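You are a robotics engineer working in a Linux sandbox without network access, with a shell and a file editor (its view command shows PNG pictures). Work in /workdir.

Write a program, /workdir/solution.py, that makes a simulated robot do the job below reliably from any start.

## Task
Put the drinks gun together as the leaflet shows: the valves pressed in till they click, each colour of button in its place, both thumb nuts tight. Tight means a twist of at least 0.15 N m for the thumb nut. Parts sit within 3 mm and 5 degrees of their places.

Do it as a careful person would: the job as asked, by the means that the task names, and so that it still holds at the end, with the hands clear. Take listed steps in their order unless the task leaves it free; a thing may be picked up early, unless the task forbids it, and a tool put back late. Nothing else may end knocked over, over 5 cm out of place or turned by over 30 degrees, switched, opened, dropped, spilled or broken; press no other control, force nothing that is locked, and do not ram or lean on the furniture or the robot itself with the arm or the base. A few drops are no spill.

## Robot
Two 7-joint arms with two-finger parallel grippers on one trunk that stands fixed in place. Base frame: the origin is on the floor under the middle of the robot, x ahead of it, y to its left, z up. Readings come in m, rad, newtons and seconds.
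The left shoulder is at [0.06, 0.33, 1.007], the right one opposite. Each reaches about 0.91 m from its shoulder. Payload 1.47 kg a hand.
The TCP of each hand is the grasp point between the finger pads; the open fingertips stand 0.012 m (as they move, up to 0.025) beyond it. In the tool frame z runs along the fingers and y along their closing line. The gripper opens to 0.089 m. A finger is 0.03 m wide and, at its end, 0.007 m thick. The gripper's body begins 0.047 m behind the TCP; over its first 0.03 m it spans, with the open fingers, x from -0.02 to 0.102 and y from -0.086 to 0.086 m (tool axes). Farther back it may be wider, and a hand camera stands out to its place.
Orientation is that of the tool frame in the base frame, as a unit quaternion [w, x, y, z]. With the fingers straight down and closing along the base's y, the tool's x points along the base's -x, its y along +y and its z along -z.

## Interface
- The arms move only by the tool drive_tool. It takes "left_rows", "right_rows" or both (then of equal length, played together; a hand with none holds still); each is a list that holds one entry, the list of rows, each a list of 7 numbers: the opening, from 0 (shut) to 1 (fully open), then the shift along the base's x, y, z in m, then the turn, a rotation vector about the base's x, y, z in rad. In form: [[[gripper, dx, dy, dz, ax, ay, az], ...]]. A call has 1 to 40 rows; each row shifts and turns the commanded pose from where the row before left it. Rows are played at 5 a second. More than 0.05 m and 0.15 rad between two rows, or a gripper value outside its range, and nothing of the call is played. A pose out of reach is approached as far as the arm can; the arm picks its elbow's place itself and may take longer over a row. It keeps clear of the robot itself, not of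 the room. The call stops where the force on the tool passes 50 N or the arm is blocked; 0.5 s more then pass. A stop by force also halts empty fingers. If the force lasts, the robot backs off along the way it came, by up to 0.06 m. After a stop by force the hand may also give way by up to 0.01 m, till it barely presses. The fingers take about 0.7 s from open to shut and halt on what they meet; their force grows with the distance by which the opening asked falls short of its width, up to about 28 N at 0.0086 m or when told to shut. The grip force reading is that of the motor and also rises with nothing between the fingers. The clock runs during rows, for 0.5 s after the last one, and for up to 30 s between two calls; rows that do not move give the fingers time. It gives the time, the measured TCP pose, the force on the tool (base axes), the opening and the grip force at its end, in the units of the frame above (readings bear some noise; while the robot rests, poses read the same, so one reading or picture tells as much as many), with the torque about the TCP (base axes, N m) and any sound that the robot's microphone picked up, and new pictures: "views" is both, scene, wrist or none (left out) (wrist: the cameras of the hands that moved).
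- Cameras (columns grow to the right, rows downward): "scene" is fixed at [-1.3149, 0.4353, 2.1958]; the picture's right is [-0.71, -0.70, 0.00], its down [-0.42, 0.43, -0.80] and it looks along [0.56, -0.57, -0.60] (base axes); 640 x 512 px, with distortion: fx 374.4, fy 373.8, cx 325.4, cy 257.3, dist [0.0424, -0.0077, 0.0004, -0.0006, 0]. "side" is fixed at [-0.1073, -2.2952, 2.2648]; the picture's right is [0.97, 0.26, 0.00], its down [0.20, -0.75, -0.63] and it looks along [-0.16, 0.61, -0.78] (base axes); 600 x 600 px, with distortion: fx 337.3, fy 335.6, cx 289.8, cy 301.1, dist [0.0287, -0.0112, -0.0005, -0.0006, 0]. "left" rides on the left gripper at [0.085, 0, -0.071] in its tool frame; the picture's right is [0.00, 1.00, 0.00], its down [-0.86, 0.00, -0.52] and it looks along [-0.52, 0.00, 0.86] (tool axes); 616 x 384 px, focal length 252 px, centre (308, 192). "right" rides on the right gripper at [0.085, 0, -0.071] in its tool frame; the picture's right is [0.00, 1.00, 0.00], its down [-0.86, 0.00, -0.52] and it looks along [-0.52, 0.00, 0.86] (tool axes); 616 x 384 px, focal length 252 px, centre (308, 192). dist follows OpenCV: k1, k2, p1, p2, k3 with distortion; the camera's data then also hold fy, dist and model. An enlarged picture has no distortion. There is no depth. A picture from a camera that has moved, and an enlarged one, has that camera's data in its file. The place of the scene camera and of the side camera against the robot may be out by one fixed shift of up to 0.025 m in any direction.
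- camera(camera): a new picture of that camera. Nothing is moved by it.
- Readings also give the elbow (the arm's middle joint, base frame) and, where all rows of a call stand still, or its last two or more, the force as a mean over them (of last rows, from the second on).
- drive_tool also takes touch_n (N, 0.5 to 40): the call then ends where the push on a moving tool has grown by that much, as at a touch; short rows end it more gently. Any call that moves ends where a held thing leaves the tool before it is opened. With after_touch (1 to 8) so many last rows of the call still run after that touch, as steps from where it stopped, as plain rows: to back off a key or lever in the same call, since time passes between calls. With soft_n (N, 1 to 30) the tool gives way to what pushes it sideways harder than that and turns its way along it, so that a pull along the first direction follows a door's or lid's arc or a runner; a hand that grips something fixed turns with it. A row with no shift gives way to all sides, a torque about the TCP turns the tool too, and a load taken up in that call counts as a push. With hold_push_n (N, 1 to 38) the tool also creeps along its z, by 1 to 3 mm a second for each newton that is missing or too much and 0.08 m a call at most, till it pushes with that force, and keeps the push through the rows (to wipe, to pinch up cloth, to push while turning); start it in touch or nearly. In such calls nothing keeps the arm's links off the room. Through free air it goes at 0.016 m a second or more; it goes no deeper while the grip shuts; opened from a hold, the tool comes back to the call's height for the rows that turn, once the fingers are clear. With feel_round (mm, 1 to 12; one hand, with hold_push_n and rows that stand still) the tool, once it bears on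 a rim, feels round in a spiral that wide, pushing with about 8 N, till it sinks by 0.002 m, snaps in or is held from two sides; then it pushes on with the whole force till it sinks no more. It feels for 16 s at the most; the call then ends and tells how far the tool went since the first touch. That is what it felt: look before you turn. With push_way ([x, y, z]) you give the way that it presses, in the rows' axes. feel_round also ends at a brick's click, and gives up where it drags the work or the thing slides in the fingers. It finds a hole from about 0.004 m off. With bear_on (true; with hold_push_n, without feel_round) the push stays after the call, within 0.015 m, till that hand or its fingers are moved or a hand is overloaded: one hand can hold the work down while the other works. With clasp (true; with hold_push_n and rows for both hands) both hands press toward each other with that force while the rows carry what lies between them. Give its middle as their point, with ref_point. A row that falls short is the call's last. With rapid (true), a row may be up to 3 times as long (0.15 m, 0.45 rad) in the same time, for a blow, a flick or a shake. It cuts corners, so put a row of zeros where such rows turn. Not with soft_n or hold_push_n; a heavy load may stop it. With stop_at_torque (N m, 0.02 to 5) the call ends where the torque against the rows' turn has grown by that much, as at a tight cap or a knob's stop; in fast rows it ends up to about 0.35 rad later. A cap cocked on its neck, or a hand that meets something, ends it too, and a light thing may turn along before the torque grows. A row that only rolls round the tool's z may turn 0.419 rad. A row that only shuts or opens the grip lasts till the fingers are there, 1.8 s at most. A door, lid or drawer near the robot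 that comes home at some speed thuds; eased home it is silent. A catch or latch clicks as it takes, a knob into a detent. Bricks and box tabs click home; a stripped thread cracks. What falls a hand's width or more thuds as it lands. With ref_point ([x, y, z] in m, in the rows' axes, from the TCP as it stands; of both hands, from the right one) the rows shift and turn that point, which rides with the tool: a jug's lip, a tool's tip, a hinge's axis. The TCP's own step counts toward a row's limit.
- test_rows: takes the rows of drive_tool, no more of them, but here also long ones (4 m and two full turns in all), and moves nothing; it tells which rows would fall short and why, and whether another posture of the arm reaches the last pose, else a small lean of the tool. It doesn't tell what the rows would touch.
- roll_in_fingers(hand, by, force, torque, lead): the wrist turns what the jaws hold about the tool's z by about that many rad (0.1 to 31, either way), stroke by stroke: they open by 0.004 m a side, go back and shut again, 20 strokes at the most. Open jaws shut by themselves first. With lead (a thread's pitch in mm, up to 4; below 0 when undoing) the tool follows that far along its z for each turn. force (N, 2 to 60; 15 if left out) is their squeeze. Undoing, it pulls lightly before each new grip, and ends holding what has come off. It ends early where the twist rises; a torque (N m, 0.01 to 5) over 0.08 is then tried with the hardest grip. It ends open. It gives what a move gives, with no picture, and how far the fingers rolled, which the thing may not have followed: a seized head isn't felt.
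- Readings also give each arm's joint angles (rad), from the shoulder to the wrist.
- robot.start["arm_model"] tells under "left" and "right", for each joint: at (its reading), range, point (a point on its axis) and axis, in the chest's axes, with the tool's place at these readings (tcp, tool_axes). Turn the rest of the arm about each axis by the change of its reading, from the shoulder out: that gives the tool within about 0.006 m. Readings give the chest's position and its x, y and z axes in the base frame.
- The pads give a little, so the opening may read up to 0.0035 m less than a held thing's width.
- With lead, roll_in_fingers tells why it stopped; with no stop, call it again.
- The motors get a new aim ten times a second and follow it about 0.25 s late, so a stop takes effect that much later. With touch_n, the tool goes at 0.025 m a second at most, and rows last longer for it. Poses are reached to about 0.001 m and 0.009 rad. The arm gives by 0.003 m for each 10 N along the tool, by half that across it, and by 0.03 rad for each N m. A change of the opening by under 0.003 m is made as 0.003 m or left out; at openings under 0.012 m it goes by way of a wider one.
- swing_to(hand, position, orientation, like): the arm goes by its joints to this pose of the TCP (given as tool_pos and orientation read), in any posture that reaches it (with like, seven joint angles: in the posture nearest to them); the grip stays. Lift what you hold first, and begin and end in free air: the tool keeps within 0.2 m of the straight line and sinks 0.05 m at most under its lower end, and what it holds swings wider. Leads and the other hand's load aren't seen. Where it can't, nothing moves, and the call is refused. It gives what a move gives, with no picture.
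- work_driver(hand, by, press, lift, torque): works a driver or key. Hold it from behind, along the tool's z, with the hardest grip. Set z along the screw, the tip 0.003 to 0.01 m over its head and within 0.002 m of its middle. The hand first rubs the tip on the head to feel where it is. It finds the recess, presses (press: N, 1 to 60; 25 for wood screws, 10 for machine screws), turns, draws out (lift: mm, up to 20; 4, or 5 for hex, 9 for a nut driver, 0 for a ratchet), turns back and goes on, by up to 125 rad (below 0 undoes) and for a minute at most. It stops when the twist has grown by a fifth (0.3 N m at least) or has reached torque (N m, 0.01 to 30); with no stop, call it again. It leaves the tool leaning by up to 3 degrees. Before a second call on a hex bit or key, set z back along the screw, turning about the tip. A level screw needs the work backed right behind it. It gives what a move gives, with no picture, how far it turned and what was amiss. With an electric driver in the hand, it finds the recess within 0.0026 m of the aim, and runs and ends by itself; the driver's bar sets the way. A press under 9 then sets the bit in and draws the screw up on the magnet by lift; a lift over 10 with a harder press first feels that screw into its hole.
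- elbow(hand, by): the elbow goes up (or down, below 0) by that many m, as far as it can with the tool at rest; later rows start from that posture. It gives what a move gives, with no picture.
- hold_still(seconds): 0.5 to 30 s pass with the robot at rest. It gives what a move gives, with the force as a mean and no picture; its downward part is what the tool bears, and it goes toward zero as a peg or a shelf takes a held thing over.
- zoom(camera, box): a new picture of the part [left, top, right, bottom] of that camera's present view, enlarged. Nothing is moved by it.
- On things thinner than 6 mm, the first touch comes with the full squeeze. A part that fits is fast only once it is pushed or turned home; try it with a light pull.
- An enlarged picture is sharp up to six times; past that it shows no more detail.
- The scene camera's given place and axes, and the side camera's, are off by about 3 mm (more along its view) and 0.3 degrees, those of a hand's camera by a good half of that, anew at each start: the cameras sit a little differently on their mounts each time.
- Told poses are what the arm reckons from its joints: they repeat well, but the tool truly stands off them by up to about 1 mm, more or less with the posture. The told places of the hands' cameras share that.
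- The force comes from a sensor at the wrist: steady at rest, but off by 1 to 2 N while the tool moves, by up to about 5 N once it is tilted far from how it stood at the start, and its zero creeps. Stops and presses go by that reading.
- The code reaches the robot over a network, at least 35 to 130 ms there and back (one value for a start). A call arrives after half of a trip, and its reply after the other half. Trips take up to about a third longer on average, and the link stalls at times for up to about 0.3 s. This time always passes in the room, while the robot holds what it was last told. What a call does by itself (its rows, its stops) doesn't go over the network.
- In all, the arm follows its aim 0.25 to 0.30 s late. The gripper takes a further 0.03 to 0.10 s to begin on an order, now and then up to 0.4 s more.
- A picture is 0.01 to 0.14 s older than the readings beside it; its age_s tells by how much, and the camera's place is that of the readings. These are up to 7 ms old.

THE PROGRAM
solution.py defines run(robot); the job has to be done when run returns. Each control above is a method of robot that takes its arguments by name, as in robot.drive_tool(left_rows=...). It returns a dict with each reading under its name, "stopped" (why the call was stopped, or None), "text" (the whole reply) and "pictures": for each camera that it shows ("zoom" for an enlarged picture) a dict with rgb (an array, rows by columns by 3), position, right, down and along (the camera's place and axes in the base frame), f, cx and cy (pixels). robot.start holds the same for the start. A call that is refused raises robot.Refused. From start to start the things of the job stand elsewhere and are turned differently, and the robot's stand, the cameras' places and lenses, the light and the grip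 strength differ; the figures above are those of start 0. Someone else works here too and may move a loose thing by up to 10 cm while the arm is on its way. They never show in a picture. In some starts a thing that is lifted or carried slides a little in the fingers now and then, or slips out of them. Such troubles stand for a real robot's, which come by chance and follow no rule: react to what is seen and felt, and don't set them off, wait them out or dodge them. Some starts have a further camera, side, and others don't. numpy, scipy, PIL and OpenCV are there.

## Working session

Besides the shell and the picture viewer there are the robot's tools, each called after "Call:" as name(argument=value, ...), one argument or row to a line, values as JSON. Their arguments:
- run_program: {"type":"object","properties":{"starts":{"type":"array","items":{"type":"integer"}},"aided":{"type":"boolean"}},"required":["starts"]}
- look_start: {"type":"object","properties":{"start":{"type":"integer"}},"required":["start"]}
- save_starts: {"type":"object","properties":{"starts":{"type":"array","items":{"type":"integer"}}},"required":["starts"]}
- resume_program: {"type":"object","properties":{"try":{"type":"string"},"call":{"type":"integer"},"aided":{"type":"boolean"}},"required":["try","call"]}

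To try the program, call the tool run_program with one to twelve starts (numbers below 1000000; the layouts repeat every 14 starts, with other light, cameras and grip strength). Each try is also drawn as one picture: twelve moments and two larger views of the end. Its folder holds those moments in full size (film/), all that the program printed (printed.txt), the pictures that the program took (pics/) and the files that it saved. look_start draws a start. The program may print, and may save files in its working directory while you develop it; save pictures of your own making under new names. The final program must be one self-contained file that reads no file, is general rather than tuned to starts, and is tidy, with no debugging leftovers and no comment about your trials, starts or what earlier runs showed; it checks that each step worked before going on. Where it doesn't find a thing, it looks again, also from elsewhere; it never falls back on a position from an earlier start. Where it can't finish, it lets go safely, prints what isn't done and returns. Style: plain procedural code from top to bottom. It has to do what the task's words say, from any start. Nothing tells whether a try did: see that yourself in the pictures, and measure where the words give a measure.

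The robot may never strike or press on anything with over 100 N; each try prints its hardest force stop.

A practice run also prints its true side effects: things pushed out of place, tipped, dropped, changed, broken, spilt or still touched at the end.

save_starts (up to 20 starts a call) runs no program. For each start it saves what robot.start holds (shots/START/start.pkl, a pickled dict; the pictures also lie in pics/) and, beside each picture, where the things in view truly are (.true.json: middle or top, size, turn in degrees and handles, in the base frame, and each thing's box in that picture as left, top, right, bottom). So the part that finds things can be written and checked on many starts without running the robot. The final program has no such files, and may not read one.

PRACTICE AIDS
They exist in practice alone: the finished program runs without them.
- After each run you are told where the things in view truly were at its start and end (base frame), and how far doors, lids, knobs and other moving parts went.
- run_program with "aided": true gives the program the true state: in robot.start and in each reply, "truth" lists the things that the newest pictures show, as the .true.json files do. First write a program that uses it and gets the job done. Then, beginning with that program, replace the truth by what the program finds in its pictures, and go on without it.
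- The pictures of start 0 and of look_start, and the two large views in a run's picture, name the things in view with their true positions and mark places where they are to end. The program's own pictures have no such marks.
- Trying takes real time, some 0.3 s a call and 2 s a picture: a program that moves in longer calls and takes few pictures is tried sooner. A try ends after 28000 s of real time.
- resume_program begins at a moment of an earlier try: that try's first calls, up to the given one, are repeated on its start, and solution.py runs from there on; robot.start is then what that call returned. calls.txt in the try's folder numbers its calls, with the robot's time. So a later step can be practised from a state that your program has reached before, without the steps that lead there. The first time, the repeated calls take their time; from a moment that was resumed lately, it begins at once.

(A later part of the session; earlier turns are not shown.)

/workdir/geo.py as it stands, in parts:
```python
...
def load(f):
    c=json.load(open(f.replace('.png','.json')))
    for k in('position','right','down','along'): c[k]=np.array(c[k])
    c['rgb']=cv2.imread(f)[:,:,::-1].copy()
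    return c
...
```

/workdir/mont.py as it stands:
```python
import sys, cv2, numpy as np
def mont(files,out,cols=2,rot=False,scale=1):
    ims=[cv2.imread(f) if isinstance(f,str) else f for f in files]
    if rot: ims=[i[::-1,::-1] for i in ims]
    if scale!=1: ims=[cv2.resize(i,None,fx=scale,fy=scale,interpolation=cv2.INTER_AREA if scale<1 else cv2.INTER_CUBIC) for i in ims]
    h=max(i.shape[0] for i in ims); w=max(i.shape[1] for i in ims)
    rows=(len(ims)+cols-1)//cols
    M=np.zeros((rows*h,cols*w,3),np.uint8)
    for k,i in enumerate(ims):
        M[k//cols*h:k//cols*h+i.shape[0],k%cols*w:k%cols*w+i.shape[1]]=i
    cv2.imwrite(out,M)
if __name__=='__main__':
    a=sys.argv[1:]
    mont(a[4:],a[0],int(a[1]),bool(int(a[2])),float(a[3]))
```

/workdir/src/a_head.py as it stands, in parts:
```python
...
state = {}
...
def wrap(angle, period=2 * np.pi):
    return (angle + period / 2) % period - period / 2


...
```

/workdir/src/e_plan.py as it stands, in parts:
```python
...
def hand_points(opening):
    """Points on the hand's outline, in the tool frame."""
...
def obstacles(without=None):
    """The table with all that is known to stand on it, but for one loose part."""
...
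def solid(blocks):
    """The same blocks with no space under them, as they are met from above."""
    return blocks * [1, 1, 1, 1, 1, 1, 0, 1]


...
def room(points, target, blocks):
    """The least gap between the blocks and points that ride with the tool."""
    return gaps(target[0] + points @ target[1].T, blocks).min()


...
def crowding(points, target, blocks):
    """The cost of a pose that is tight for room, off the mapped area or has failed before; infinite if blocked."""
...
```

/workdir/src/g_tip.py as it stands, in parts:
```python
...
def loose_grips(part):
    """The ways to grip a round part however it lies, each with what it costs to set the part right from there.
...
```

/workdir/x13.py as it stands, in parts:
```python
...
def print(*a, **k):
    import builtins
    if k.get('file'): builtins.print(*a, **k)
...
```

```bash
cd /workdir; cat src/g_tip.py src/h_job.py; cat devhooks.py
```

```text
# ---------------------------------------------------------------- setting parts right

def bite(kind, offset, turned):
    """Where the two pads meet a round part, and how much of its length they then hold.

    The part's pose is given in the tool's axes, from the middle of the pads' ends.
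    """
    def under_pads(points, margin):
        return (np.abs(points[..., 0]) < 0.015 - margin) & (points[..., 2] < -margin)

    heights = np.arange(0.5 * MM, part_height(kind), MM)
    radii = STACKS[kind][np.searchsorted(STACKS[kind][:, 2], heights), 0]
    core = offset + heights[:, None] * turned[:, 2]
    skin = core[:, None] + radii[:, None, None] * (circle(0, 0, 0, 1, 24)[:, :3] @ turned.T)
    covered = skin[under_pads(skin, -MM), 1]
    if not len(covered):
        return 0.0, 0.0, 0.0
    low, high = covered.min(), covered.max()
    if abs(turned[1, 2]) < 0.01:
        return low, high, MM * np.sum(under_pads(core, 2 * MM) & (2 * radii > high - low - 3.2 * MM))
    ends = [np.abs(skin[..., 1] - end) < 1.5 * MM for end in (low, high)]
    return low, high, 16 * MM * min(under_pads(skin[end], MM).mean() for end in ends)


def way_down(kind, offset, turned):
    """The tilt at which best to set down a part held so, and what that costs: least if it then stands."""
    axis = turned[:, 2]
    upright = np.arctan2(axis[0], -axis[2])
    for further, slack, cost in ((0, 0.3 if kind == "button" else 0.26, 0), (np.pi / 2, 0.25, 12),
                                 (-np.pi / 2, 0.25, 12), (np.pi, 0.2, 24)):
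        wanted = wrap(upright + further)
        tilt = np.clip(wanted, TILTS[0], TILTS[-1])
        up = UP @ leaning(0, tilt)
        spare = -0.015 * abs(up[0]) - ((offset + part_points(kind) @ turned.T) @ up).min()
        if abs(tilt - wanted) <= slack and spare > (-2 if cost else 1.5) * MM:
            return tilt, cost + 12 * abs(tilt - wanted) + max(0, 3 - spare / MM)
    return 0.0, np.inf


def loose_grips(part):
    """The ways to grip a round part however it lies, each with what it costs to set the part right from there.

    A part that lies nearly square to the pads is taken to come square; another one can only be moved.
    """
    kind, (place, axes) = part["kind"], part["pose"]
    middle, lowest = middle_of(kind, place, axes), (place + part_points(kind) @ axes.T)[:, 2].min()
    for angle, tilt in itertools.product(np.radians(np.arange(0, 360, 12)), TILTS):
        yaw = np.arctan2(axes[1, 2], axes[0, 2]) + angle
        tool = leaning(yaw, tilt)
        reach, hand = min((reach_cost(hand, (middle, tool)) + 3 * (hand != state["working"]), hand) for hand in HANDS)
        turned = tool.T @ axes
        askew = abs(turned[1, 2])
        if askew < 0.22:
            turned = Rotation.align_vectors([turned[:, 2] * [1, 0, 1]], [turned[:, 2]])[0].as_matrix() @ turned
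        for ahead, height in itertools.product(np.arange(-21, 22, 3.0), (2, 4, 7, 10, 14, 19)) if reach < np.inf else ():
            corner = np.append(middle[:2], lowest + height * MM) + ahead * MM * heading(yaw)
            tips = corner + tool[:, 0] * (0.015 if tilt >= 0 else -0.015)
            offset = (middle - tips) @ tool - middle_of(kind, 0, turned)
            low, high, length = bite(kind, offset, turned)
            if length >= 5 * MM and high - low > 9 * MM:
                end_tilt, cost = way_down(kind, offset, turned) if askew < 0.22 else (tilt, 18 + 6 * (askew < 0.97))
                shift = np.array([0, (low + high) / 2, -fingertip(high - low)])
                yield {"cost": cost + reach + 15 * askew * (askew < 0.22) + max(0, 5 - length / (2 * MM)), "hand": hand,
                       "yaw": yaw, "target": (tips + tool @ shift, tool), "width": high - low,
                       "in_hand": (offset - shift, turned), "end_tilt": end_tilt}


def best_grips(part):
    """The best few grips for which there is room, each with an opening and an approach from above or from behind."""
    blocks, found = obstacles(part), []
    for grip in sorted(loose_grips(part), key=lambda grip: grip["cost"]):
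        if not np.isfinite(grip["cost"]) or (len(found) > 5 and grip["cost"] > found[5]["cost"]):
            break
        target = grip["target"]
        behind = target[0] - 0.04 * heading(grip["yaw"]), target[1]
        for spare, extra in ((13 * MM, 0), (8 * MM, 4)):
            points = np.vstack([hand_points(grip["width"] + spare), hand_points(grip["width"])[:66]])
            cost, approach = crowding(points, target, solid(blocks)), [raised(target, 0.04), target]
            if not np.isfinite(cost) and np.isfinite(crowding(points, target, blocks)):
                approach = [raised(behind, 0.04), behind, target]
                cost = 3 + max(crowding(points, step, blocks) for step in steps_along(approach))
            if np.isfinite(cost):
                found.append(dict(grip, cost=grip["cost"] + cost + extra, opening=grip["width"] + spare, approach=approach))
        found.sort(key=lambda grip: grip["cost"])
    return found[:6]


def clear_spot(hand, tilt):
    """The tool's pose, at this tilt, for setting the held round part down where it is easy to take again."""
    blocks, options, (offset, turned) = obstacles(), [], state["held"]["in_hand"]
    points = np.vstack([hand_points(state["held"]["width"] + 9 * MM), load_points()])
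    for x, y in itertools.product(np.arange(-0.235, 0.05, 0.025), np.arange(-0.2, 0.22, 0.025)):
        spot = on_gun([x, y, -GUN_HEIGHT])
        space = gaps(spot[None], solid(blocks[1:])).min()
        for swivel in (0, 0.4, -0.4, 0.8, -0.8) if space > 0.022 else ():
            axes = leaning(bearing(hand, spot) + swivel, tilt)
            place = spot - axes @ middle_of(state["held"]["kind"], offset, turned)
            place[2] = spot[2] - (points @ axes.T)[:, 2].min()
            cost = pose_cost(hand, (place, axes), points, blocks[1:]) + max(0, 5 - space / 0.01) ** 2
            axis = axes @ turned[:, 2]
            if axis[2] < 0.8:
                lying = np.arctan2(axis[1], axis[0]) if axis[2] > -0.8 else bearing(hand, spot)
                onward = (spot, leaning(lying, TILTS[0])), (spot, leaning(lying + np.pi, TILTS[-1]))
                cost += min(30, *[pose_cost(hand, raised(then, 0.03), points, blocks) for then in onward])
            options.append((cost + 6 * np.linalg.norm(place - pose(hand)[0]), (place, axes)))
    options = [target for cost, target in sorted(options, key=lambda option: option[0]) if np.isfinite(cost)]
    if not options:
        raise Trouble("there is no free spot to set it down")
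    return next((target for target in options[:24:3] if reachable(hand, [raised(target, 0.06), target])), options[0])


def set_down(hand, target):
    """Lower the held part to a pose of the tool till it touches, let it go and rise. Gives its middle."""
    travel(hand, raised(target, 0.04))
    move(hand, raised(target, 9 * MM), pace=0.02, settle=2)
    feel_down(hand, 15 * MM, touch=2.0)
    middle, opening = middle_of(state["held"]["kind"], *held_pose(hand)), state["held"]["width"] + 9 * MM
    state["held"] = None
    set_jaws(hand, opening)
    lift(hand, 0.045)
    return middle


def set_right(part, grips):
    """Move a round part that has fallen over, or stands awkwardly, a step nearer to standing free. Gives it anew."""
    hand = grips[0]["hand"]
    use(hand)
    if hand not in state["calibrated"]:
        look_down(part["pose"][0], 0.25, yaw_of(state["gun"][1]), hand)
    grip = next((grip for grip in grips if grip["hand"] == hand and reachable(hand, grip["approach"])), grips[0])
    log("REGRIP", part["name"], hand, grip["cost"], "yaw", grip["yaw"], "tilt", np.arctan2(grip["target"][1][2, 0], -grip["target"][1][2, 2]), grip["end_tilt"], "axis", grip["in_hand"][1][:, 2], len(grip["approach"]), grip["width"], grip["opening"])  #DEV
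    state["jaws"][hand] = grip["opening"]
    travel(hand, grip["approach"][0])
    seen = part["pose"][0]
    measure_loose(hand, part)
    approach = [(place + part["pose"][0] - seen, axes) for place, axes in grip["approach"]]
    move(hand, approach[0], settle=1)
    grasp(hand, part, approach, grip["width"], 0.025, grip["in_hand"])
    state["held"]["end_tilt"] = grip["end_tilt"]
    move(hand, *[raised(step, 1.5 * MM) for step in approach[::-1]], pace=7 * MM)
    part = locate(part["name"], set_down(hand, clear_spot(hand, grip["end_tilt"])))
    if part is None:
        raise Trouble("it did not stay where it was set down")
    state["loose"].append(part)
    return part


def back_off():
    """After trouble: rise, and set down what the hand still holds where it can be taken again."""
    hand, held = state["working"], state["held"]
    if holding(hand) and not go(hand, raised(pose(hand), 0.045), pace=5 * MM, touch_n=12):
        offset, turned = held["in_hand"]
        if held["kind"] in PLATES:
            axes = held["pose"][1] @ turned.T
            set_down(hand, (held["pose"][0] - axes @ offset, axes))
        else:
            set_down(hand, clear_spot(hand, held.get("end_tilt", np.arctan2(turned[0, 2], -turned[2, 2]))))
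        return
    state["held"] = None
    if state["jaws"][hand] == 0:
        set_jaws(hand, min(float(reading(hand, "opening")) + 6 * MM, FULL_OPENING))
    place, axes = pose(hand)
    if room(hand_points(state["jaws"][hand]), (place, axes), solid(obstacles()[1:])) < -3 * MM and axes[2, 0] > 0.8:
        place = place - 0.04 * heading(yaw_of(axes))
    go(hand, (place, axes), raised((place, axes), 0.045), pace=0.01)


# ---------------------------------------------------------------- the job

def feel_top(hand, point, yaw, tilt, above, below, opening=0.0):
    """Touch a level top near point with the fingertips. Gives the pose for point and the height over it."""
    target = corner_pose(point, yaw, tilt, opening)
    state["jaws"][hand] = opening
    move(hand, raised(target, above + 6 * MM), settle=2)
    settle_at(hand, raised(target, above))
    touched = feel_down(hand, above + below)
    height = pose(hand)[0][2] - target[0][2] - 0.4 * MM
    log("top", touched, (pose(hand)[0] - target[0]) / MM)  #DEV
    if not touched:
        raise Trouble("it is not in its place")
    return target, height


def press_home(plan, left):
    """Press a valve that stands in its bore with the shut fingers till it clicks."""
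    hand, top = plan["hand"], on_gun(plan["seat"]) + part_height("valve") * UP
    lift(hand, 0.02)
    for _ in range(3):
        target, _ = feel_top(hand, top, plan["yaw"], plan["tilt"], left + 4 * MM, 4 * MM)
        clicked = any("snap" in str(bear_down(hand, push).get("heard")) for push in (14, 21, 27, 33, 38, 43))
        bear_down(hand, 3)
        height = pose(hand)[0][2] - target[0][2]
        log("pressed", clicked, height / MM)  #DEV
        move(hand, raised(target, 0.03), pace=0.012)
        if height < (3 if clicked else 1.5) * MM:
            return
    raise Trouble("it did not click home")


def pat_down(plan, left):
    """Feel with the fingertips on its long edges whether a plate lies on its seat, and work it down if not."""
    hand, (kind, seat) = plan["hand"], state["built"][-1]
    lift(hand, 0.03)
    for push in (4, 7, 10, 14, 0):
        target, left = feel_top(hand, on_gun(seat) + part_height(kind) * UP, plan["yaw"], plan["tilt"],
                                left + 4 * MM, 3 * MM, opening=0.046)
        if left < 1.5 * MM or not push:
            break
        bear_down(hand, push)
        wiggle(hand)
    move(hand, raised(target, 0.04), pace=0.012)
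    if left > 2.8 * MM:
        raise Trouble("it does not lie flat on its seat")


def round_the_stud(stud, start, angle):
    count = int(np.ceil(abs(angle) / 0.11))
    return [(stud + about_z(a) @ (start[0] - stud), about_z(a) @ start[1]) for a in np.linspace(0, angle, count + 1)[1:]]


def start_thread(plan):
    """Turn the nut on its stud under a light push till a light pull no longer lifts it."""
    hand, stud, start = plan["hand"], held_pose(plan["hand"])[0], pose(plan["hand"])
    for _ in range(9):
        preload = give(hand)[:3, :3] @ (-2.5 * UP)
        stroke = [start] + round_the_stud(stud, start, -NUT_STROKE)
        if go(hand, *[(place + preload, axes) for place, axes in stroke], stop_at_torque=0.25):
            return
        end = stroke[-1]
        go(hand, (end[0] - preload, end[1]), settle=3)
        pull = force(hand)[2]
        log("pull", pull, (pose(hand)[0] - end[0]) / MM)  #DEV
        go(hand, end)
        if pull < -1.2:
            return
        held = state["held"]
        release(hand)
        move(hand, *round_the_stud(stud, end, NUT_STROKE), settle=1)
        set_jaws(hand, 0.0)
        state["held"] = held
        if not holding(hand):
            raise Trouble("the nut fell off its stud")
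    raise Trouble("the nut did not take the thread")


def tighten(plan):
    """Spin a started nut down by stroking its rim with the pads, then turn it tight in a grip.

    It is tight once three strokes in a row meet the twist asked. Each is then played to its end
    with the pads slipping, because a hand that was stopped swings back a little.
    """
    hand, tilt, first = plan["hand"], plan["tilt"], plan["yaw"]
    yaw, foot, opening = first - NUT_STROKE / 2, on_gun(plan["seat"]), GRIPS["nut"]["release"]

    def beside(ahead, left):
        return grip_pose("nut", foot + about_z(yaw) @ [ahead * MM, left * MM, 0], yaw, tilt)

    def spin_down(cycles):
        move(hand, beside(0, 0), pace=0.01)
        strokes = [beside(*corner) for corner in ((-9, -7), (0, -7), (9, -7), (9, 7), (0, 7), (-9, 7))]
        go(hand, beside(-9, 0), *strokes * cycles, beside(-9, 0), beside(0, 0))

    def thread_left():
        move(hand, raised(beside(0, 0), 0.022))
        _, height = feel_top(hand, foot + part_height("nut") * UP, yaw, tilt, 8 * MM, 3 * MM, opening=0.012)
        move(hand, raised(beside(0, 0), 0.022))
        set_jaws(hand, opening)
        return height

    def twist(least):
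        start = grip_pose("nut", foot, first, tilt)
        move(hand, start, pace=0.01, settle=1)
        if set_jaws(hand, 0.0) < 0.018:
            raise Trouble("the nut is not on its stud")
        stroke = round_the_stud(foot, start, -NUT_STROKE)
        resisted = "torque" in (go(hand, *stroke, stop_at_torque=least) or "")
        log("stroke", least, resisted, yaw_of(pose(hand)[1]) - first)  #DEV
        if resisted:
            go(hand, stroke[-1])
        set_jaws(hand, opening)
        return resisted

    spin_down(27)
    for least in (0.22, 0.22, 0.22, 0.2, 0.2, 0.18, 0.16):
        tight = twist(least) and twist(least) and twist(least)
        left = thread_left()
        if tight and left < 2.2 * MM:
            return
        spin_down(int(np.clip(4 + left / (0.25 * MM), 4, 24)))
    raise Trouble("the nut did not come tight")


def check_seated(name, plan):
    """Look at the gun from above: a button or a plate has to show on its seat."""
    kind, seat = state["built"][-1]
    pic = inspect_gun(plan["hand"], plan["yaw"])
    if kind not in ("valve", "nut"):
        place = on_gun(seat)
        (found, _), support = match_part([pic], name, (place, state["gun"][1]), level_slides(4 * MM), step=0.8 * MM)
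        log("seated", name, (found - place) / MM, support)  #DEV
        if support < 0.28 or np.linalg.norm(found - place) > 2.8 * MM:
            raise Trouble("it does not sit in its place")


def loose_part(name):
    """The loose part of this name to take next: one that has strayed, else the nearest."""
    parts = [part for part in state["loose"] if part["name"] == name]
    if not parts:
        raise Trouble("it is nowhere to be seen")
    shoulder = state["shoulder"][state["working"]]
    return min(parts, key=lambda part: np.linalg.norm(part["pose"][0] - shoulder) - ("sure" in part))


def fetch(part, seats):
    """Take a part, after setting it right if it can't be taken well as it lies. Gives the plan for it."""
    for _ in range(6):
        plan = best_plan(part, seats)
        bother = plan["pick_cost"] if plan else np.inf
        grips = best_grips(part) if part["kind"] in STACKS and bother > 14 else []
        if grips and grips[0]["cost"] + 8 < bother:
            part = set_right(part, grips)
        elif plan:
            log("PLAN", part["name"], plan["hand"], "cost", plan["cost"], bother, plan["style"], "yaws", yaw_of(plan["pick"][1]), plan["yaw"])  #DEV
            hand, yaw = state["seen_from"] or (None, 0.0)
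            if hand != plan["hand"] or (part["kind"] in PLATES and abs(wrap(yaw - plan["yaw"])) > 0.3):
                inspect_gun(plan["hand"], plan["yaw"])
            take(part, plan)
            return plan
        else:
            break
    raise Trouble("no hand has the room and the reach to take it and put it in")


def sits_on(part, seat):
    offset = part["pose"][0] - on_gun(seat)
    return np.hypot(*offset[:2]) < 3.5 * MM and offset[2] < ENTRIES[part["kind"]]["rim"] and part["pose"][1][2, 2] > 0.99


def return_to(part, plan):
    """Come back to a part that already sits on its seat, and grip it if it is a nut. Gives its height over the seat."""
    hand, kind = plan["hand"], part["kind"]
    inspect_gun(hand, plan["yaw"])
    left = part["pose"][0][2] - on_gun(plan["seat"])[2]
    part["pose"] = on_gun(plan["seat"]) + left * UP, part["pose"][1]
    target = grip_pose(kind, part["pose"][0], plan["yaw"], plan["tilt"])
    state["jaws"][hand] = GRIPS[kind]["release"]
    travel(hand, raised(target, 0.04))
    state["loose"] = [other for other in state["loose"] if other is not part]
    if kind == "nut":
        grasp(hand, part, [raised(target, 0.04), target], GRIPS[kind]["width"])
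    return left + 2 * MM


def install(name, places):
    """Fetch a part and fit it at a free one of these places; after trouble, look round and try again."""
    kind, count, plan = kind_of(name), len(state["built"]), None
    seats = [place + SEAT_HEIGHTS[kind] * UP for place in places]
    seats = [seat for seat in seats if not any(np.allclose(seat, taken) for _, taken in state["built"])]
    for attempt in range(7):
        try:
            if attempt:
                back_off()
            if plan and kind == "button" and missing(name):
                state["loose"].append({"kind": kind, "name": name, "pose": (on_gun(plan["seat"]), state["gun"][1])})
            if attempt or missing(name):
                take_stock()
                snapshot()  #DEV
            part = loose_part(name)
            if plan and sits_on(part, plan["seat"]):
                left = return_to(part, plan)
            else:
                plan = fetch(part, seats)
                left = insert(plan)
            if kind == "nut":
                start_thread(plan)
            if state["held"]:
                release(plan["hand"])
            state["built"].append((kind, plan["seat"]))
            if kind == "valve":
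                press_home(plan, left)
            elif kind in PLATES:
                pat_down(plan, left)
            elif kind == "nut":
                tighten(plan)
            else:
                lift(plan["hand"], 0.03)
            check_seated(name, plan)
            state["wanted"].remove(name)
            checkpoint(f"b{count + 1}")  #DEV
            return
        except Trouble as trouble:
            print(f"{name}: {trouble}")
            log("TROUBLE", name, trouble)  #DEV
            del state["built"][count:]
            state["seen_from"] = None
    raise Trouble(f"the {name} could not be fitted")


def stand_clear():
    """Leave the working hand empty and away from the work."""
    if state["working"] and state["gun"] is not None and state["wanted"]:
        with contextlib.suppress(Trouble):
            back_off()
    if state["working"] and not holding(state["working"]):
        with contextlib.suppress(Trouble):
            park(state["working"])


def run(robot):
    steps = [("valve", [bore]) for bore in BORES] + [("retainer", [np.zeros(3)])]
    steps += [(f"{colour} button", [bore]) for colour, bore in zip(LEAFLET_COLOURS, BORES)]
    steps += [("face plate", [np.zeros(3)]), ("nut", STUDS), ("nut", STUDS)]
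    begin(robot)
    state["wanted"] = [name for name, _ in steps]
    try:
        find_gun()
        feel_gun_height()
        survey_kit()
        checkpoint("b0")  #DEV
        for name, places in steps:
            install(name, places)
        print("The drinks gun is put together.")
    except Trouble as trouble:
        print(f"Stopped: {trouble}. Not done: {', '.join(state['wanted'])}.")
    stand_clear()

# ---- dev hooks
import pickle as _pk, re as _re, time as _time
np.set_printoptions(precision=2, suppress=True, linewidth=200)
_N = [0]; _T = [None]; _LOG = open('log.txt', 'w')
def log(*a):
    print(f"[{_N[0]}]", *[round(float(x), 3) if isinstance(x, (float, np.floating)) else x for x in a], file=_LOG, flush=True)
def trace(control, arguments, reply):
    _N[0] += 1
    if 'truth' in reply: _T[0] = reply['truth']
    if control in ('zoom', 'camera'): return
    hands = [h for h in HANDS if h + '_rows' in arguments or arguments.get('hand') == h] or (list(HANDS) if control == 'hold_still' else [])
    extra = [l for l in reply['text'].split('\n') if not _re.match(r'(clock|left_|right_|chest|(left|right) joints allow)', l)]
    opts = {k: v for k, v in arguments.items() if not k.endswith('_rows') and k not in ('hand','like','position','orientation')}
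    extra = [l for l in extra if not l.startswith('stops so far')]
    newkeys = [k for k in reply if not _re.match(r'(clock|left|right|chest|text|stopped|pictures|truth|stops|heard)', k)]
    if newkeys: extra.append(str({k: reply[k] for k in newkeys}))
    if control == 'test_rows':
        log('  test', extra); return
    for h in hands:
        log(' ', control[:5], h[0], len(arguments.get(h + '_rows', [[]])[0]), opts or '', 't', reply['clock'], np.array(reply[h + '_tool_pos']) * 1000, 'F', reply.get(h + '_mean force', reply[h + '_contact_force']), 'M', reply[h + '_moment'], 'w', round(reply[h + '_opening'] * 1000, 1), reply[h + '_gripper_force'], 'j', np.array(reply[h + '_joint angles']), _re.sub(r'; the commanded pose now.*got','',' | '.join(extra)).replace('the force on the tool changed by as much as was asked','touch'))
def keep(pic):
    d = {k: v for k, v in pic.items() if k != 'rgb'}
    d['png'] = cv2.imencode('.png', pic['rgb'].astype(np.uint8))[1]
    d['state'] = {k: v for k, v in state.items() if k not in ('robot', 'reading', 'first_views')}
    pic['n'] = d['n'] = _N[0]; d['truth'] = _T[0]
    _pk.dump(d, open(f'p{_N[0]:04d}.pkl', 'wb'))

def checkpoint(name):
    log('CHECKPOINT', name)
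    _pk.dump((_N[0], {k: v for k, v in state.items() if k != 'robot' and (k != 'first_views' or name == 'b0')}), open(f'cp_{name}.pkl', 'wb'))
def restore(robot, run, name):
    n, d = _pk.load(open(f'/workdir/runs/{run}/cp_{name}.pkl', 'rb')); _N[0] = n
    state.update(d); state['robot'] = robot
    state['first_views'] = _pk.load(open(f'/workdir/runs/{run}/cp_b0.pkl', 'rb'))[1]['first_views']
E3 = np.eye(3)
def restore_at(robot, run, name, n, **jaws):
    restore(robot, run, name); _N[0] = n; state['reading'] = robot.start
    for h in HANDS: state['aim'][h] = pose(h)
    state['jaws'].update(jaws)
def snapshot():
    r = state['robot'].camera(camera='side' if 'side' in state['robot'].start['pictures'] else 'scene'); _N[0] += 1
    if 'truth' in r:
        log('TRUTH', *[f"{t['name'][:6]}{t['centre']}t{t['tilt']}y{t['yaw']}" for t in r['truth']])
```

```bash
cd /workdir; cat dev.py show.py ed.py; for n in 3 8 10; do echo == $n; ./L runs/027_start$n | grep -E "DROP|TROUBLE|REGRIP|locate|FAILED" | cut -c1-220; done
```

```text
import glob, pickle, numpy as np, cv2
from mont import mont
for f in sorted(glob.glob('/workdir/src/*.py')): exec(compile(open(f).read(),f,'exec'),globals())
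def draw(pic,model,col=(0,255,0),im=None,s=1):
    if im is None:
        im=np.clip(pic['rgb']*(220/np.percentile(pic['rgb'],99.5)),0,255).astype(np.uint8)[:,:,::-1].copy()
        if s!=1: im=cv2.resize(im,None,fx=s,fy=s,interpolation=cv2.INTER_CUBIC)
    for u,v in project(pic,model[:,:3]):
        cv2.circle(im,(int(((u+.5)*s-.5)*16),int(((v+.5)*s-.5)*16)),10,col,-1,cv2.LINE_AA,4)
    return im
state['told_mount']={'left':np.array([84.25,0.43,-70.88])*MM,'right':np.array([86.57,1.16,-70.34])*MM}
state['mount']=dict(state['told_mount']); state['sag']={'left':0.0,'right':0.0}; state['mishaps']=[]
def prep(raw,h,opening=0.0887):
    p=prepared(raw,h); p['opening']=opening; return p
def calib(d,h):
    state['mount'][h]=state['told_mount'][h]
    p=prep(d[h+'_fingers'],h)
    sh,_,v=fit_edges([(p,moved(finger_model(),p["tcp"],p["tool"]))],p['tcp'],[slide(a,0.006) for a in p['tool'].T],step=0.8*MM)
    state['mount'][h]=state['told_mount'][h]-p['tool'].T@sh
    return v
E3=np.eye(3)
def log(*a): print(*[round(float(x), 3) if isinstance(x, (float, np.floating)) else x for x in a])
np.set_printoptions(precision=2, suppress=True, linewidth=200)
def lastrun(s=''):
    return sorted(glob.glob(f'/workdir/runs/*start{s}' if s!='' else '/workdir/runs/*'))[-1]
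def getpic(run,n,restore=False):
    d=pickle.load(open(f'{run}/p{n:04d}.pkl','rb')); d['rgb']=cv2.imdecode(d['png'],1).astype(np.float32)
    if restore: state.update(d['state'])
    return d
def allpics(run): return [int(f[-8:-4]) for f in sorted(glob.glob(run+'/p????.pkl'))]
def bgr(p,n=None):
    im=np.clip(p['rgb']*(230/np.percentile(p['rgb'],99.5)),0,255).astype(np.uint8)[:,:,::-1].copy()
    cv2.putText(im,str(p.get('n','')),(5,22),0,0.8,(0,255,255),2); return im
import json
def truth_of(start):
    T={}
    for f in glob.glob(f'/workdir/shots/{start%14}/pics/*.true.json'):
        for t in json.load(open(f))['things']: T[t['name']+str(t['centre'])]=t
    return list(T.values())
def strays(run):
    import re
    out={}
    for l in open(run+'/log.txt'):
        m=re.match(r'\[(\d+)\] STRAY (.*) \[(.*)\] (\S+) (\S+)',l)
        if m: out.setdefault((m[2],m[3],float(m[4]),float(m[5])),[]).append(int(m[1]))
    return [dict(name=k[0].replace('valve cartridge','valve').replace('thumb nut','nut'),kind='button' if 'button' in k[0] else 'nut' if 'nut' in k[0] else 'valve',c=np.array(eval(k[1])),tilt=k[2],yaw=k[3],pics=v) for k,v in out.items()]
def fixold():
    for k,v in state['fixtures'].items():
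        state['fixtures'][k]=[b if len(b)==8 else b[:6]+[0.0]+b[6:] for b in v]
from dev import *
import sys
run=sys.argv[1] if sys.argv[1].startswith('runs') else lastrun('' if sys.argv[1]=='-' else sys.argv[1])
ns=[int(a) for a in sys.argv[4:]] or allpics(run)
print(run,ns)
mont([bgr(getpic(run,n)) for n in ns],'pics/m.png',int(sys.argv[2]),False,float(sys.argv[3]))
import re
def sub(path, old, new, count=1):
    s=open(path).read(); assert old in s, (path, old[:60]); open(path,'w').write(s.replace(old,new,count))
def block(path, name, new):
    s=open(path).read()
    m=re.search(r'^def '+name+r'\(.*?(?=^def |^# -----|\Z)', s, re.S|re.M); assert m,(path,name)
    tail='\n\n\n' if m.end()<len(s) else '\n'
    open(path,'w').write(s[:m.start()]+(new.strip('\n')+tail if new else '')+s[m.end():])
== 3
[52] DROP valve 4 14
[53] TROUBLE valve dropped
[79] locate valve [737.88 165.54 735.88] [734.45 172.17 735.05] [-0.47 0.88 0.02] 0.562 gap -2.519 False
[81] REGRIP valve left 14.13 yaw 5.203 tilt 0.95 -0.35 axis [-0.57 0. -0.82] 2 0.014 0.027
[86] TROUBLE valve the fingers met something on their way to it
[113] locate blue button [ 635.71 -202.13 735.88] [ 638.44 -204.25 737.96] [0. 0. 1.] 0.677 gap -0.399 False
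[117] REGRIP valve left 17.377 yaw 5.203 tilt 0.0 0.02 axis [-1. 0. -0.02] 2 0.014 0.027
[137] locate valve [545.52 163.21 736.63] [543.87 162.73 735.54] [-0.94 0.34 -0.03] 0.495 gap -1.293 False
[138] REGRIP valve left 4.901 yaw 5.937 tilt 1.2 -0.35 axis [-0.39 0. -0.92] 2 0.01 0.023
[158] locate valve [520.14 164.53 744.59] [519.17 165.94 744.22] [ 0. -0. 1.] 0.663 gap -1.178 False
[200] DROP valve 1 5
[201] TROUBLE valve dropped
[233] locate valve [778.01 1.44 809.49] [779.99 -6.63 810. ] [ 0.14 -0.95 0.27] 0.602 gap -4.251 False
[239] locate valve [867.41 278.01 735.88] [882.75 280.6 727.82] [0.94 0.16 0.29] 0.202 gap -13.166 False
[245] locate valve [689.69 39.34 795.37] [687.26 35.21 783. ] [0.07 1. 0.01] 0.226 gap -10.839 False
[251] locate valve [706.66 -23.66 794.36] [700.86 -17.26 788.79] [ 0.85 0.03 -0.52] 0.207 gap -5.937 False
[259] locate valve [ 595.87 -237.99 735.88] [ 589.03 -236.55 724.88] [ 0.89 0.25 -0.38] 0.091 gap -15.39 False
[265] locate valve [706.5 56.29 792.35] [699.66 45.25 785.93] [ 0.98 0.21 -0.07] 0.177 gap -8.409 False
[271] locate valve [ 870.33 -286.43 735.88] [ 854.99 -282.27 730.15] [0.98 0. 0.19] 0.132 gap -9.538 False
[277] locate valve [ 870.08 -243.94 735.88] [ 864.51 -236.68 724.94] [ 0.87 0.26 -0.41] 0.09 gap -15.808 False
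[305] locate valve [778.48 2.57 809.49] [780.42 -6.43 811.31] [ 0.15 -0.95 0.27] 0.558 gap -2.925 False
[309] REGRIP valve left 23.448 yaw -1.419 tilt 0.95 0.678 axis [0.78 0. 0.63] 2 0.01 0.023
[329] locate valve [542.86 113.36 739.63] [540.82 115.17 735.27] [ 0.87 -0.5 -0.01] 0.504 gap -1.56 False
[330] REGRIP valve left 12.253 yaw -0.52 tilt 0.0 0.014 axis [1. 0. 0.01] 2 0.014 0.027
[350] locate valve [542.87 113.48 737.61] [541.97 113.38 735.49] [ 0.91 -0.4 -0.02] 0.554 gap -1.347 False
[351] REGRIP valve left 12.25 yaw -0.416 tilt 0.0 0.015 axis [1. 0. 0.02] 2 0.014 0.027
[371] locate valve [543.63 113.21 737.82] [543.14 113.22 735.23] [ 0.92 -0.4 -0.01] 0.544 gap -1.6 False
[372] REGRIP valve left 12.25 yaw -0.406 tilt 0.0 0.01 axis [ 1. -0. 0.01] 2 0.014 0.027
[392] locate valve [543.92 113.23 737.31] [542.57 113.34 735.27] [ 0.91 -0.4 -0.02] 0.552 gap -1.568 False
[393] REGRIP valve left 12.25 yaw -0.417 tilt 0.0 0.021 axis [ 1. -0. 0.02] 2 0.014 0.027
[413] locate valve [543.77 113.36 736.85] [542.55 113.56 735.16] [ 0.92 -0.4 -0. ] 0.559 gap -1.667 False
[414] REGRIP valve left 12.25 yaw -0.412 tilt 0.0 0.003 axis [ 1. -0. 0.] 2 0.014 0.027
[434] locate valve [544.22 112.82 736.75] [542.73 113.4 734.85] [ 0.92 -0.4 -0.01] 0.553 gap -1.976 False
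[434] TROUBLE valve no hand has the room and the reach to take it and put it in
[457] REGRIP valve left 12.25 yaw -0.415 tilt 0.0 0.006 axis [1. 0. 0.01] 2 0.014 0.027
[477] locate valve [542.77 113.61 737.2 ] [542.31 113.43 734.93] [ 0.91 -0.4 -0.02] 0.537 gap -1.901 False
[478] REGRIP valve left 12.25 yaw -0.416 tilt 0.0 0.016 axis [ 1. -0. 0.02] 2 0.014 0.027
[498] locate valve [543.68 113.93 736.87] [543.52 113.75 735.16] [ 0.91 -0.4 -0.02] 0.557 gap -1.674 False
[499] REGRIP valve left 12.25 yaw -0.417 tilt 0.0 0.023 axis [ 1. -0. 0.02] 2 0.014 0.027
[519] locate valve [542.69 113.89 737.74] [542.75 113.82 735.12] [ 0.91 -0.41 -0. ] 0.558 gap -1.71 False
[520] REGRIP valve left 12.25 yaw -0.422 tilt 0.0 0.003 axis [1. 0. 0.] 2 0.014 0.027
[540] locate valve [543.27 114.16 737.06] [542.42 114.3 734.94] [ 0.91 -0.41 -0.01] 0.551 gap -1.895 False
[541] REGRIP valve left 12.25 yaw -0.426 tilt 0.0 0.01 axis [1. 0. 0.01] 2 0.014 0.027
[561] locate valve [543.83 114.49 737.31] [543.17 114.42 735.43] [ 0.92 -0.4 -0.01] 0.547 gap -1.398 False
[562] REGRIP valve left 12.25 yaw -0.412 tilt 0.0 0.012 axis [ 1. -0. 0.01] 2 0.014 0.027
[582] locate valve [544.15 114.29 737.33] [543.24 114.36 735.25] [ 0.92 -0.4 -0.02] 0.539 gap -1.584 False
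[582] FAILED valve
== 8
[52] DROP valve 8 13
[53] TROUBLE valve dropped
[85] locate valve [783.25 -3.47 809.59] [781.95 6.43 809.7 ] [-0.09 0.99 -0.07] 0.639 gap -0.744 False
[89] REGRIP valve left 13.028 yaw 5.01 tilt 1.2 -0.35 axis [-0.42 0. -0.91] 2 0.01 0.023
[109] locate valve [520.04 88.74 747.39] [522.18 86.95 744.61] [0. 0. 1.] 0.676 gap -0.897 False
[186] DROP valve 1 13
[187] TROUBLE valve dropped
[221] locate valve [752.32 29.78 809.59] [758.49 21.18 809.29] [ 0.49 -0.87 -0.03] 0.558 gap -1.15 False
[225] REGRIP valve left 20.602 yaw -1.054 tilt 1.1 1.134 axis [ 0.42 -0. 0.91] 2 0.014 0.027
[247] locate valve [796.2 213.96 738.2 ] [795.9 213.43 734.72] [ 0.99 -0.14 -0.01] 0.555 gap -2.215 False
[248] REGRIP valve left 15.238 yaw -0.138 tilt 0.25 0.26 axis [0.97 0. 0.26] 2 0.012 0.025
[268] locate valve [519.94 165.05 737.08] [518.87 164.75 735. ] [ 0.94 -0.35 0.01] 0.573 gap -2.068 False
[269] REGRIP valve left 12.25 yaw -0.356 tilt 0.0 -0.009 axis [ 1. 0. -0.01] 2 0.014 0.027
[289] locate valve [520.46 165.17 737.43] [519.66 164.92 735.36] [ 0.95 -0.3 -0.07] 0.576 gap -1.581 False
[290] REGRIP valve left 12.25 yaw -0.31 tilt 0.0 0.069 axis [ 1. -0. 0.07] 2 0.014 0.027
[310] locate valve [520.56 164.73 737.69] [520.11 164.12 735.53] [ 0.95 -0.3 -0.06] 0.576 gap -1.411 False
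[311] REGRIP valve left 12.25 yaw -0.305 tilt 0.0 0.062 axis [1. 0. 0.06] 2 0.014 0.027
[331] locate valve [520.42 165.44 737.09] [519.44 164.86 735.58] [ 0.95 -0.31 -0.06] 0.567 gap -1.361 False
[332] REGRIP valve left 12.25 yaw -0.32 tilt 0.0 0.061 axis [ 1. -0. 0.06] 2 0.014 0.027
[352] locate valve [520.86 165.76 737.79] [519.98 165.12 735.3 ] [ 0.95 -0.31 -0.06] 0.57 gap -1.647 False
[352] TROUBLE valve no hand has the room and the reach to take it and put it in
[375] REGRIP valve right 12.624 yaw -0.318 tilt 0.0 0.062 axis [1. 0. 0.06] 2 0.014 0.027
[395] locate valve [519.31 166.77 737.79] [519.19 165.94 736.16] [ 0.67 0.74 -0.01] 0.574 gap -0.77 False
[396] REGRIP valve right 12.25 yaw 0.83 tilt 0.0 0.008 axis [1. 0. 0.01] 2 0.014 0.027
[416] locate valve [519.35 166.95 736.76] [519.12 166.64 735.63] [0.69 0.73 0.01] 0.578 gap -1.403 False
[417] REGRIP valve right 12.25 yaw 0.812 tilt 0.0 -0.007 axis [ 1. 0. -0.01] 2 0.014 0.027
[439] locate valve [519.88 166.7 737.67] [519. 165.92 736.11] [ 0.68 0.73 -0. ] 0.543 gap -0.818 False
[440] REGRIP valve right 12.25 yaw 0.818 tilt 0.0 0.003 axis [1. 0. 0.] 2 0.014 0.027
[462] locate valve [519.34 167.09 737.03] [519.12 166.7 736.04] [ 0.7 0.72 -0.01] 0.546 gap -0.896 False
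[463] REGRIP valve right 12.25 yaw 0.799 tilt 0.0 0.014 axis [1. 0. 0.01] 2 0.014 0.027
[483] locate valve [519.97 166.73 736.2 ] [519.91 165.94 736.32] [ 0.68 0.73 -0. ] 0.585 gap -0.608 False
[484] REGRIP valve right 12.25 yaw 0.82 tilt 0.0 0.002 axis [ 1. -0. 0.] 2 0.014 0.027
[506] locate valve [519.69 166.38 737.01] [519.8 166.7 735.9] [ 0.68 0.73 -0.01] 0.52 gap -1.037 False
[506] FAILED valve
== 10
[52] DROP valve 3 12
[53] TROUBLE valve dropped
[79] locate valve [741.5 66.9 735.68] [746.85 66.35 737.15] [ 0.98 -0.22 -0.05] 0.521 gap -0.217 False
[83] REGRIP valve left 50.849 yaw 4.809 tilt 0.95 0.95 axis [ 0.14 -0.95 0.28] 2 0.032 0.04
[106] locate valve [546.08 114.15 737.85] [545.61 114.12 735.16] [ 0.9 0.42 -0.02] 0.563 gap -1.479 False
[107] REGRIP valve left 12.462 yaw 0.439 tilt 0.0 0.024 axis [ 1. -0. 0.02] 2 0.014 0.027
[127] locate valve [545.03 113.76 737.78] [544.28 114. 735.71] [ 0.91 -0.4 -0.02] 0.561 gap -0.923 False
[128] REGRIP valve left 12.25 yaw -0.417 tilt 0.0 0.02 axis [ 1. -0. 0.02] 2 0.014 0.027
[148] locate valve [544.46 113.23 737.85] [542.75 113.97 735.72] [ 0.92 -0.4 -0.02] 0.567 gap -0.915 False
[149] REGRIP valve left 12.25 yaw -0.413 tilt 0.0 0.017 axis [1. 0. 0.02] 2 0.014 0.027
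[169] locate valve [544.66 113.45 736.55] [543.83 113.72 735.99] [ 0.91 -0.41 -0.01] 0.56 gap -0.636 False
[170] REGRIP valve left 12.25 yaw -0.42 tilt 0.0 0.011 axis [ 1. -0. 0.01] 2 0.014 0.027
[190] locate valve [544.62 113.82 736.72] [543.41 114.06 735.83] [ 0.91 -0.42 -0.02] 0.571 gap -0.806 False
[191] REGRIP valve left 12.25 yaw -0.43 tilt 0.0 0.016 axis [1. 0. 0.02] 2 0.014 0.027
[211] locate valve [545.21 114.04 736.54] [543.93 114.33 735.75] [ 0.91 -0.41 -0.01] 0.575 gap -0.879 False
[211] TROUBLE valve no hand has the room and the reach to take it and put it in
[234] REGRIP valve right 12.639 yaw -0.42 tilt 0.0 0.014 axis [1. 0. 0.01] 2 0.014 0.027
[254] locate valve [544.44 114.06 737.52] [544.2 112.97 735.71] [0.74 0.67 0.02] 0.558 gap -1.219 False
[255] REGRIP valve right 12.25 yaw 0.732 tilt 0.0 -0.02 axis [ 1. -0. -0.02] 2 0.014 0.027
[275] locate valve [544.61 115.37 737.22] [544.67 114.19 735.91] [0.72 0.69 0.01] 0.541 gap -0.928 False
[276] REGRIP valve right 12.25 yaw 0.762 tilt 0.0 -0.014 axis [ 1. -0. -0.01] 2 0.014 0.027
[296] locate valve [544.65 114.69 735.86] [544.94 113.88 735.83] [0.74 0.67 0.03] 0.532 gap -1.28 False
[297] REGRIP valve right 12.25 yaw 0.735 tilt 0.0 -0.031 axis [ 1. 0. -0.03] 2 0.014 0.027
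[317] locate valve [543.87 114.65 737.04] [543.28 113.03 735.84] [ 0.73 0.68 -0.02] 0.557 gap -0.797 False
[318] REGRIP valve right 12.25 yaw 0.746 tilt 0.0 0.017 axis [1. 0. 0.02] 2 0.014 0.027
[338] locate valve [543.5 114.98 736.84] [544.14 114.17 735.93] [0.74 0.67 0.03] 0.516 gap -1.085 False
[339] REGRIP valve right 12.25 yaw 0.741 tilt 0.0 -0.025 axis [ 1. -0. -0.03] 2 0.014 0.027
[359] locate valve [544.5 114.7 736.76] [545.05 114.18 735.87] [0.74 0.67 0.02] 0.531 gap -1.049 False
[359] FAILED valve
```

```bash
cd /workdir; ls runs/027_start3 | grep -v '^p0'; cat > t18.py <<'E'
from dev import *
import sys
state.update(pickle.load(open(sys.argv[1],'rb')))
part=[p for p in state['loose'] if 'sure' in p and p['kind']=='valve'][0]
print(part)
gs=sorted(loose_grips(part),key=lambda g:g['cost'])
seen=set()
for g in gs:
    tilt=round(np.arctan2(g["target"][1][2, 0], -g["target"][1][2, 2]),2)
    key=(round(wrap(g['yaw']),2),tilt)
    if key in seen: continue
    seen.add(key)
    pts=np.vstack([hand_points(g["width"] + 0.013), hand_points(g["width"])[:66]])
    print(key,round(g['cost'],2),round(g['end_tilt'],2),g['hand'],round(g['width']*1000,1),crowding(pts,g['target'],solid(obstacles(part))), room(pts,g['target'],obstacles(part)))
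    if len(seen)>30: break
E
python3 t18.py runs/027_start3/hard582.pkl
```

```text
calls.txt
cp_b0.pkl
cp_b1.pkl
film
film.png
hard434.pkl
hard582.pkl
log.txt
pics
printed.txt
solution.py
{'kind': 'valve', 'name': 'valve', 'pose': (array([0.53, 0.12, 0.74]), array([[-0.02,  0.4 ,  0.92],
       [ 0.  ,  0.92, -0.4 ],
       [-1.  , -0.  , -0.02]])), 'support': 0.5393811802336854, 'sure': np.True_}
(np.float64(-0.41), np.float64(0.0)) 12.0 0.02 left 14.0 0.24999999999999822 0.0040000000000000036
(np.float64(-0.41), np.float64(-0.2)) 12.89 -0.18 left 14.0 2.2499999999999973 0.0020000000000000018
(np.float64(-0.41), np.float64(0.25)) 12.95 0.27 left 12.1 2.2499999999999973 0.0020000000000000018
(np.float64(-0.41), np.float64(-0.35)) 14.01 -0.33 left 14.0 2.2499999999999973 0.0020000000000000018
(np.float64(-0.41), np.float64(1.2)) 14.23 1.2 left 14.0 2.2499999999999973 0.0020000000000000018
(np.float64(-0.41), np.float64(1.1)) 14.68 1.12 left 14.0 2.2499999999999973 0.0020000000000000018
(np.float64(-0.41), np.float64(0.5)) 15.12 0.52 left 14.0 2.249999999999831 0.002000000000000113
(np.float64(-0.62), np.float64(0.0)) 15.13 0.02 left 14.0 0.5873955534171149 0.0034671653012576797
(np.float64(-0.2), np.float64(0.0)) 15.13 0.02 left 14.0 0.24999999999999822 0.0040000000000000036
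(np.float64(-0.41), np.float64(0.75)) 15.57 0.77 left 14.0 2.2499999999999973 0.0020000000000000018
(np.float64(-0.41), np.float64(0.95)) 15.57 0.97 left 14.0 2.2499999999999973 0.0020000000000000018
(np.float64(-0.62), np.float64(-0.2)) 16.02 -0.18 left 14.0 inf -0.006934247998659496
(np.float64(-0.2), np.float64(-0.2)) 16.02 -0.18 left 14.0 2.249999999999831 0.002000000000000113
(np.float64(-0.62), np.float64(0.25)) 16.08 0.27 left 12.1 2.2499999999999973 0.0020000000000000018
(np.float64(-0.2), np.float64(0.25)) 16.08 0.27 left 12.1 2.2499999999999973 0.0020000000000000018
(np.float64(2.73), np.float64(0.0)) 16.13 -0.02 right 14.0 0.24999999999999822 0.0040000000000000036
(np.float64(-0.62), np.float64(-0.35)) 17.14 -0.33 left 14.0 inf -0.0018999516181898938
(np.float64(-0.2), np.float64(-0.35)) 17.15 -0.33 left 14.0 2.249999999999831 0.002000000000000113
(np.float64(2.73), np.float64(-0.2)) 17.41 -0.22 right 10.0 2.3645631210884916 0.0019245727964469772
(np.float64(-0.62), np.float64(1.2)) 17.42 1.2 left 14.0 2.2499999999999973 0.0020000000000000018
(np.float64(-0.2), np.float64(1.2)) 17.43 1.2 left 14.0 2.2499999999999973 0.0020000000000000018
(np.float64(2.73), np.float64(0.25)) 17.51 0.23 right 14.0 2.2499999999999973 0.0020000000000000018
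(np.float64(-0.62), np.float64(1.1)) 17.86 1.12 left 14.0 2.249999999999831 0.002000000000000113
(np.float64(-0.2), np.float64(1.1)) 17.87 1.12 left 14.0 2.249999999999831 0.002000000000000113
(np.float64(-0.62), np.float64(0.5)) 18.27 0.52 left 14.0 2.2499999999999973 0.0020000000000000018
(np.float64(-0.2), np.float64(0.5)) 18.27 0.52 left 14.0 2.2499999999999973 0.0020000000000000018
(np.float64(-1.88), np.float64(0.0)) 18.61 0.0 left 31.1 2.2499999999999973 0.0020000000000000018
(np.float64(1.05), np.float64(0.0)) 18.62 0.0 left 31.1 2.2499999999999973 0.0020000000000000018
(np.float64(-0.62), np.float64(0.75)) 18.72 0.77 left 14.0 2.250000000000164 0.0019999999999998908
(np.float64(-0.2), np.float64(0.75)) 18.72 0.77 left 14.0 2.2499999999999973 0.0020000000000000018
(np.float64(-0.62), np.float64(0.95)) 18.73 0.97 left 14.0 2.2499999999999973 0.0020000000000000018
```

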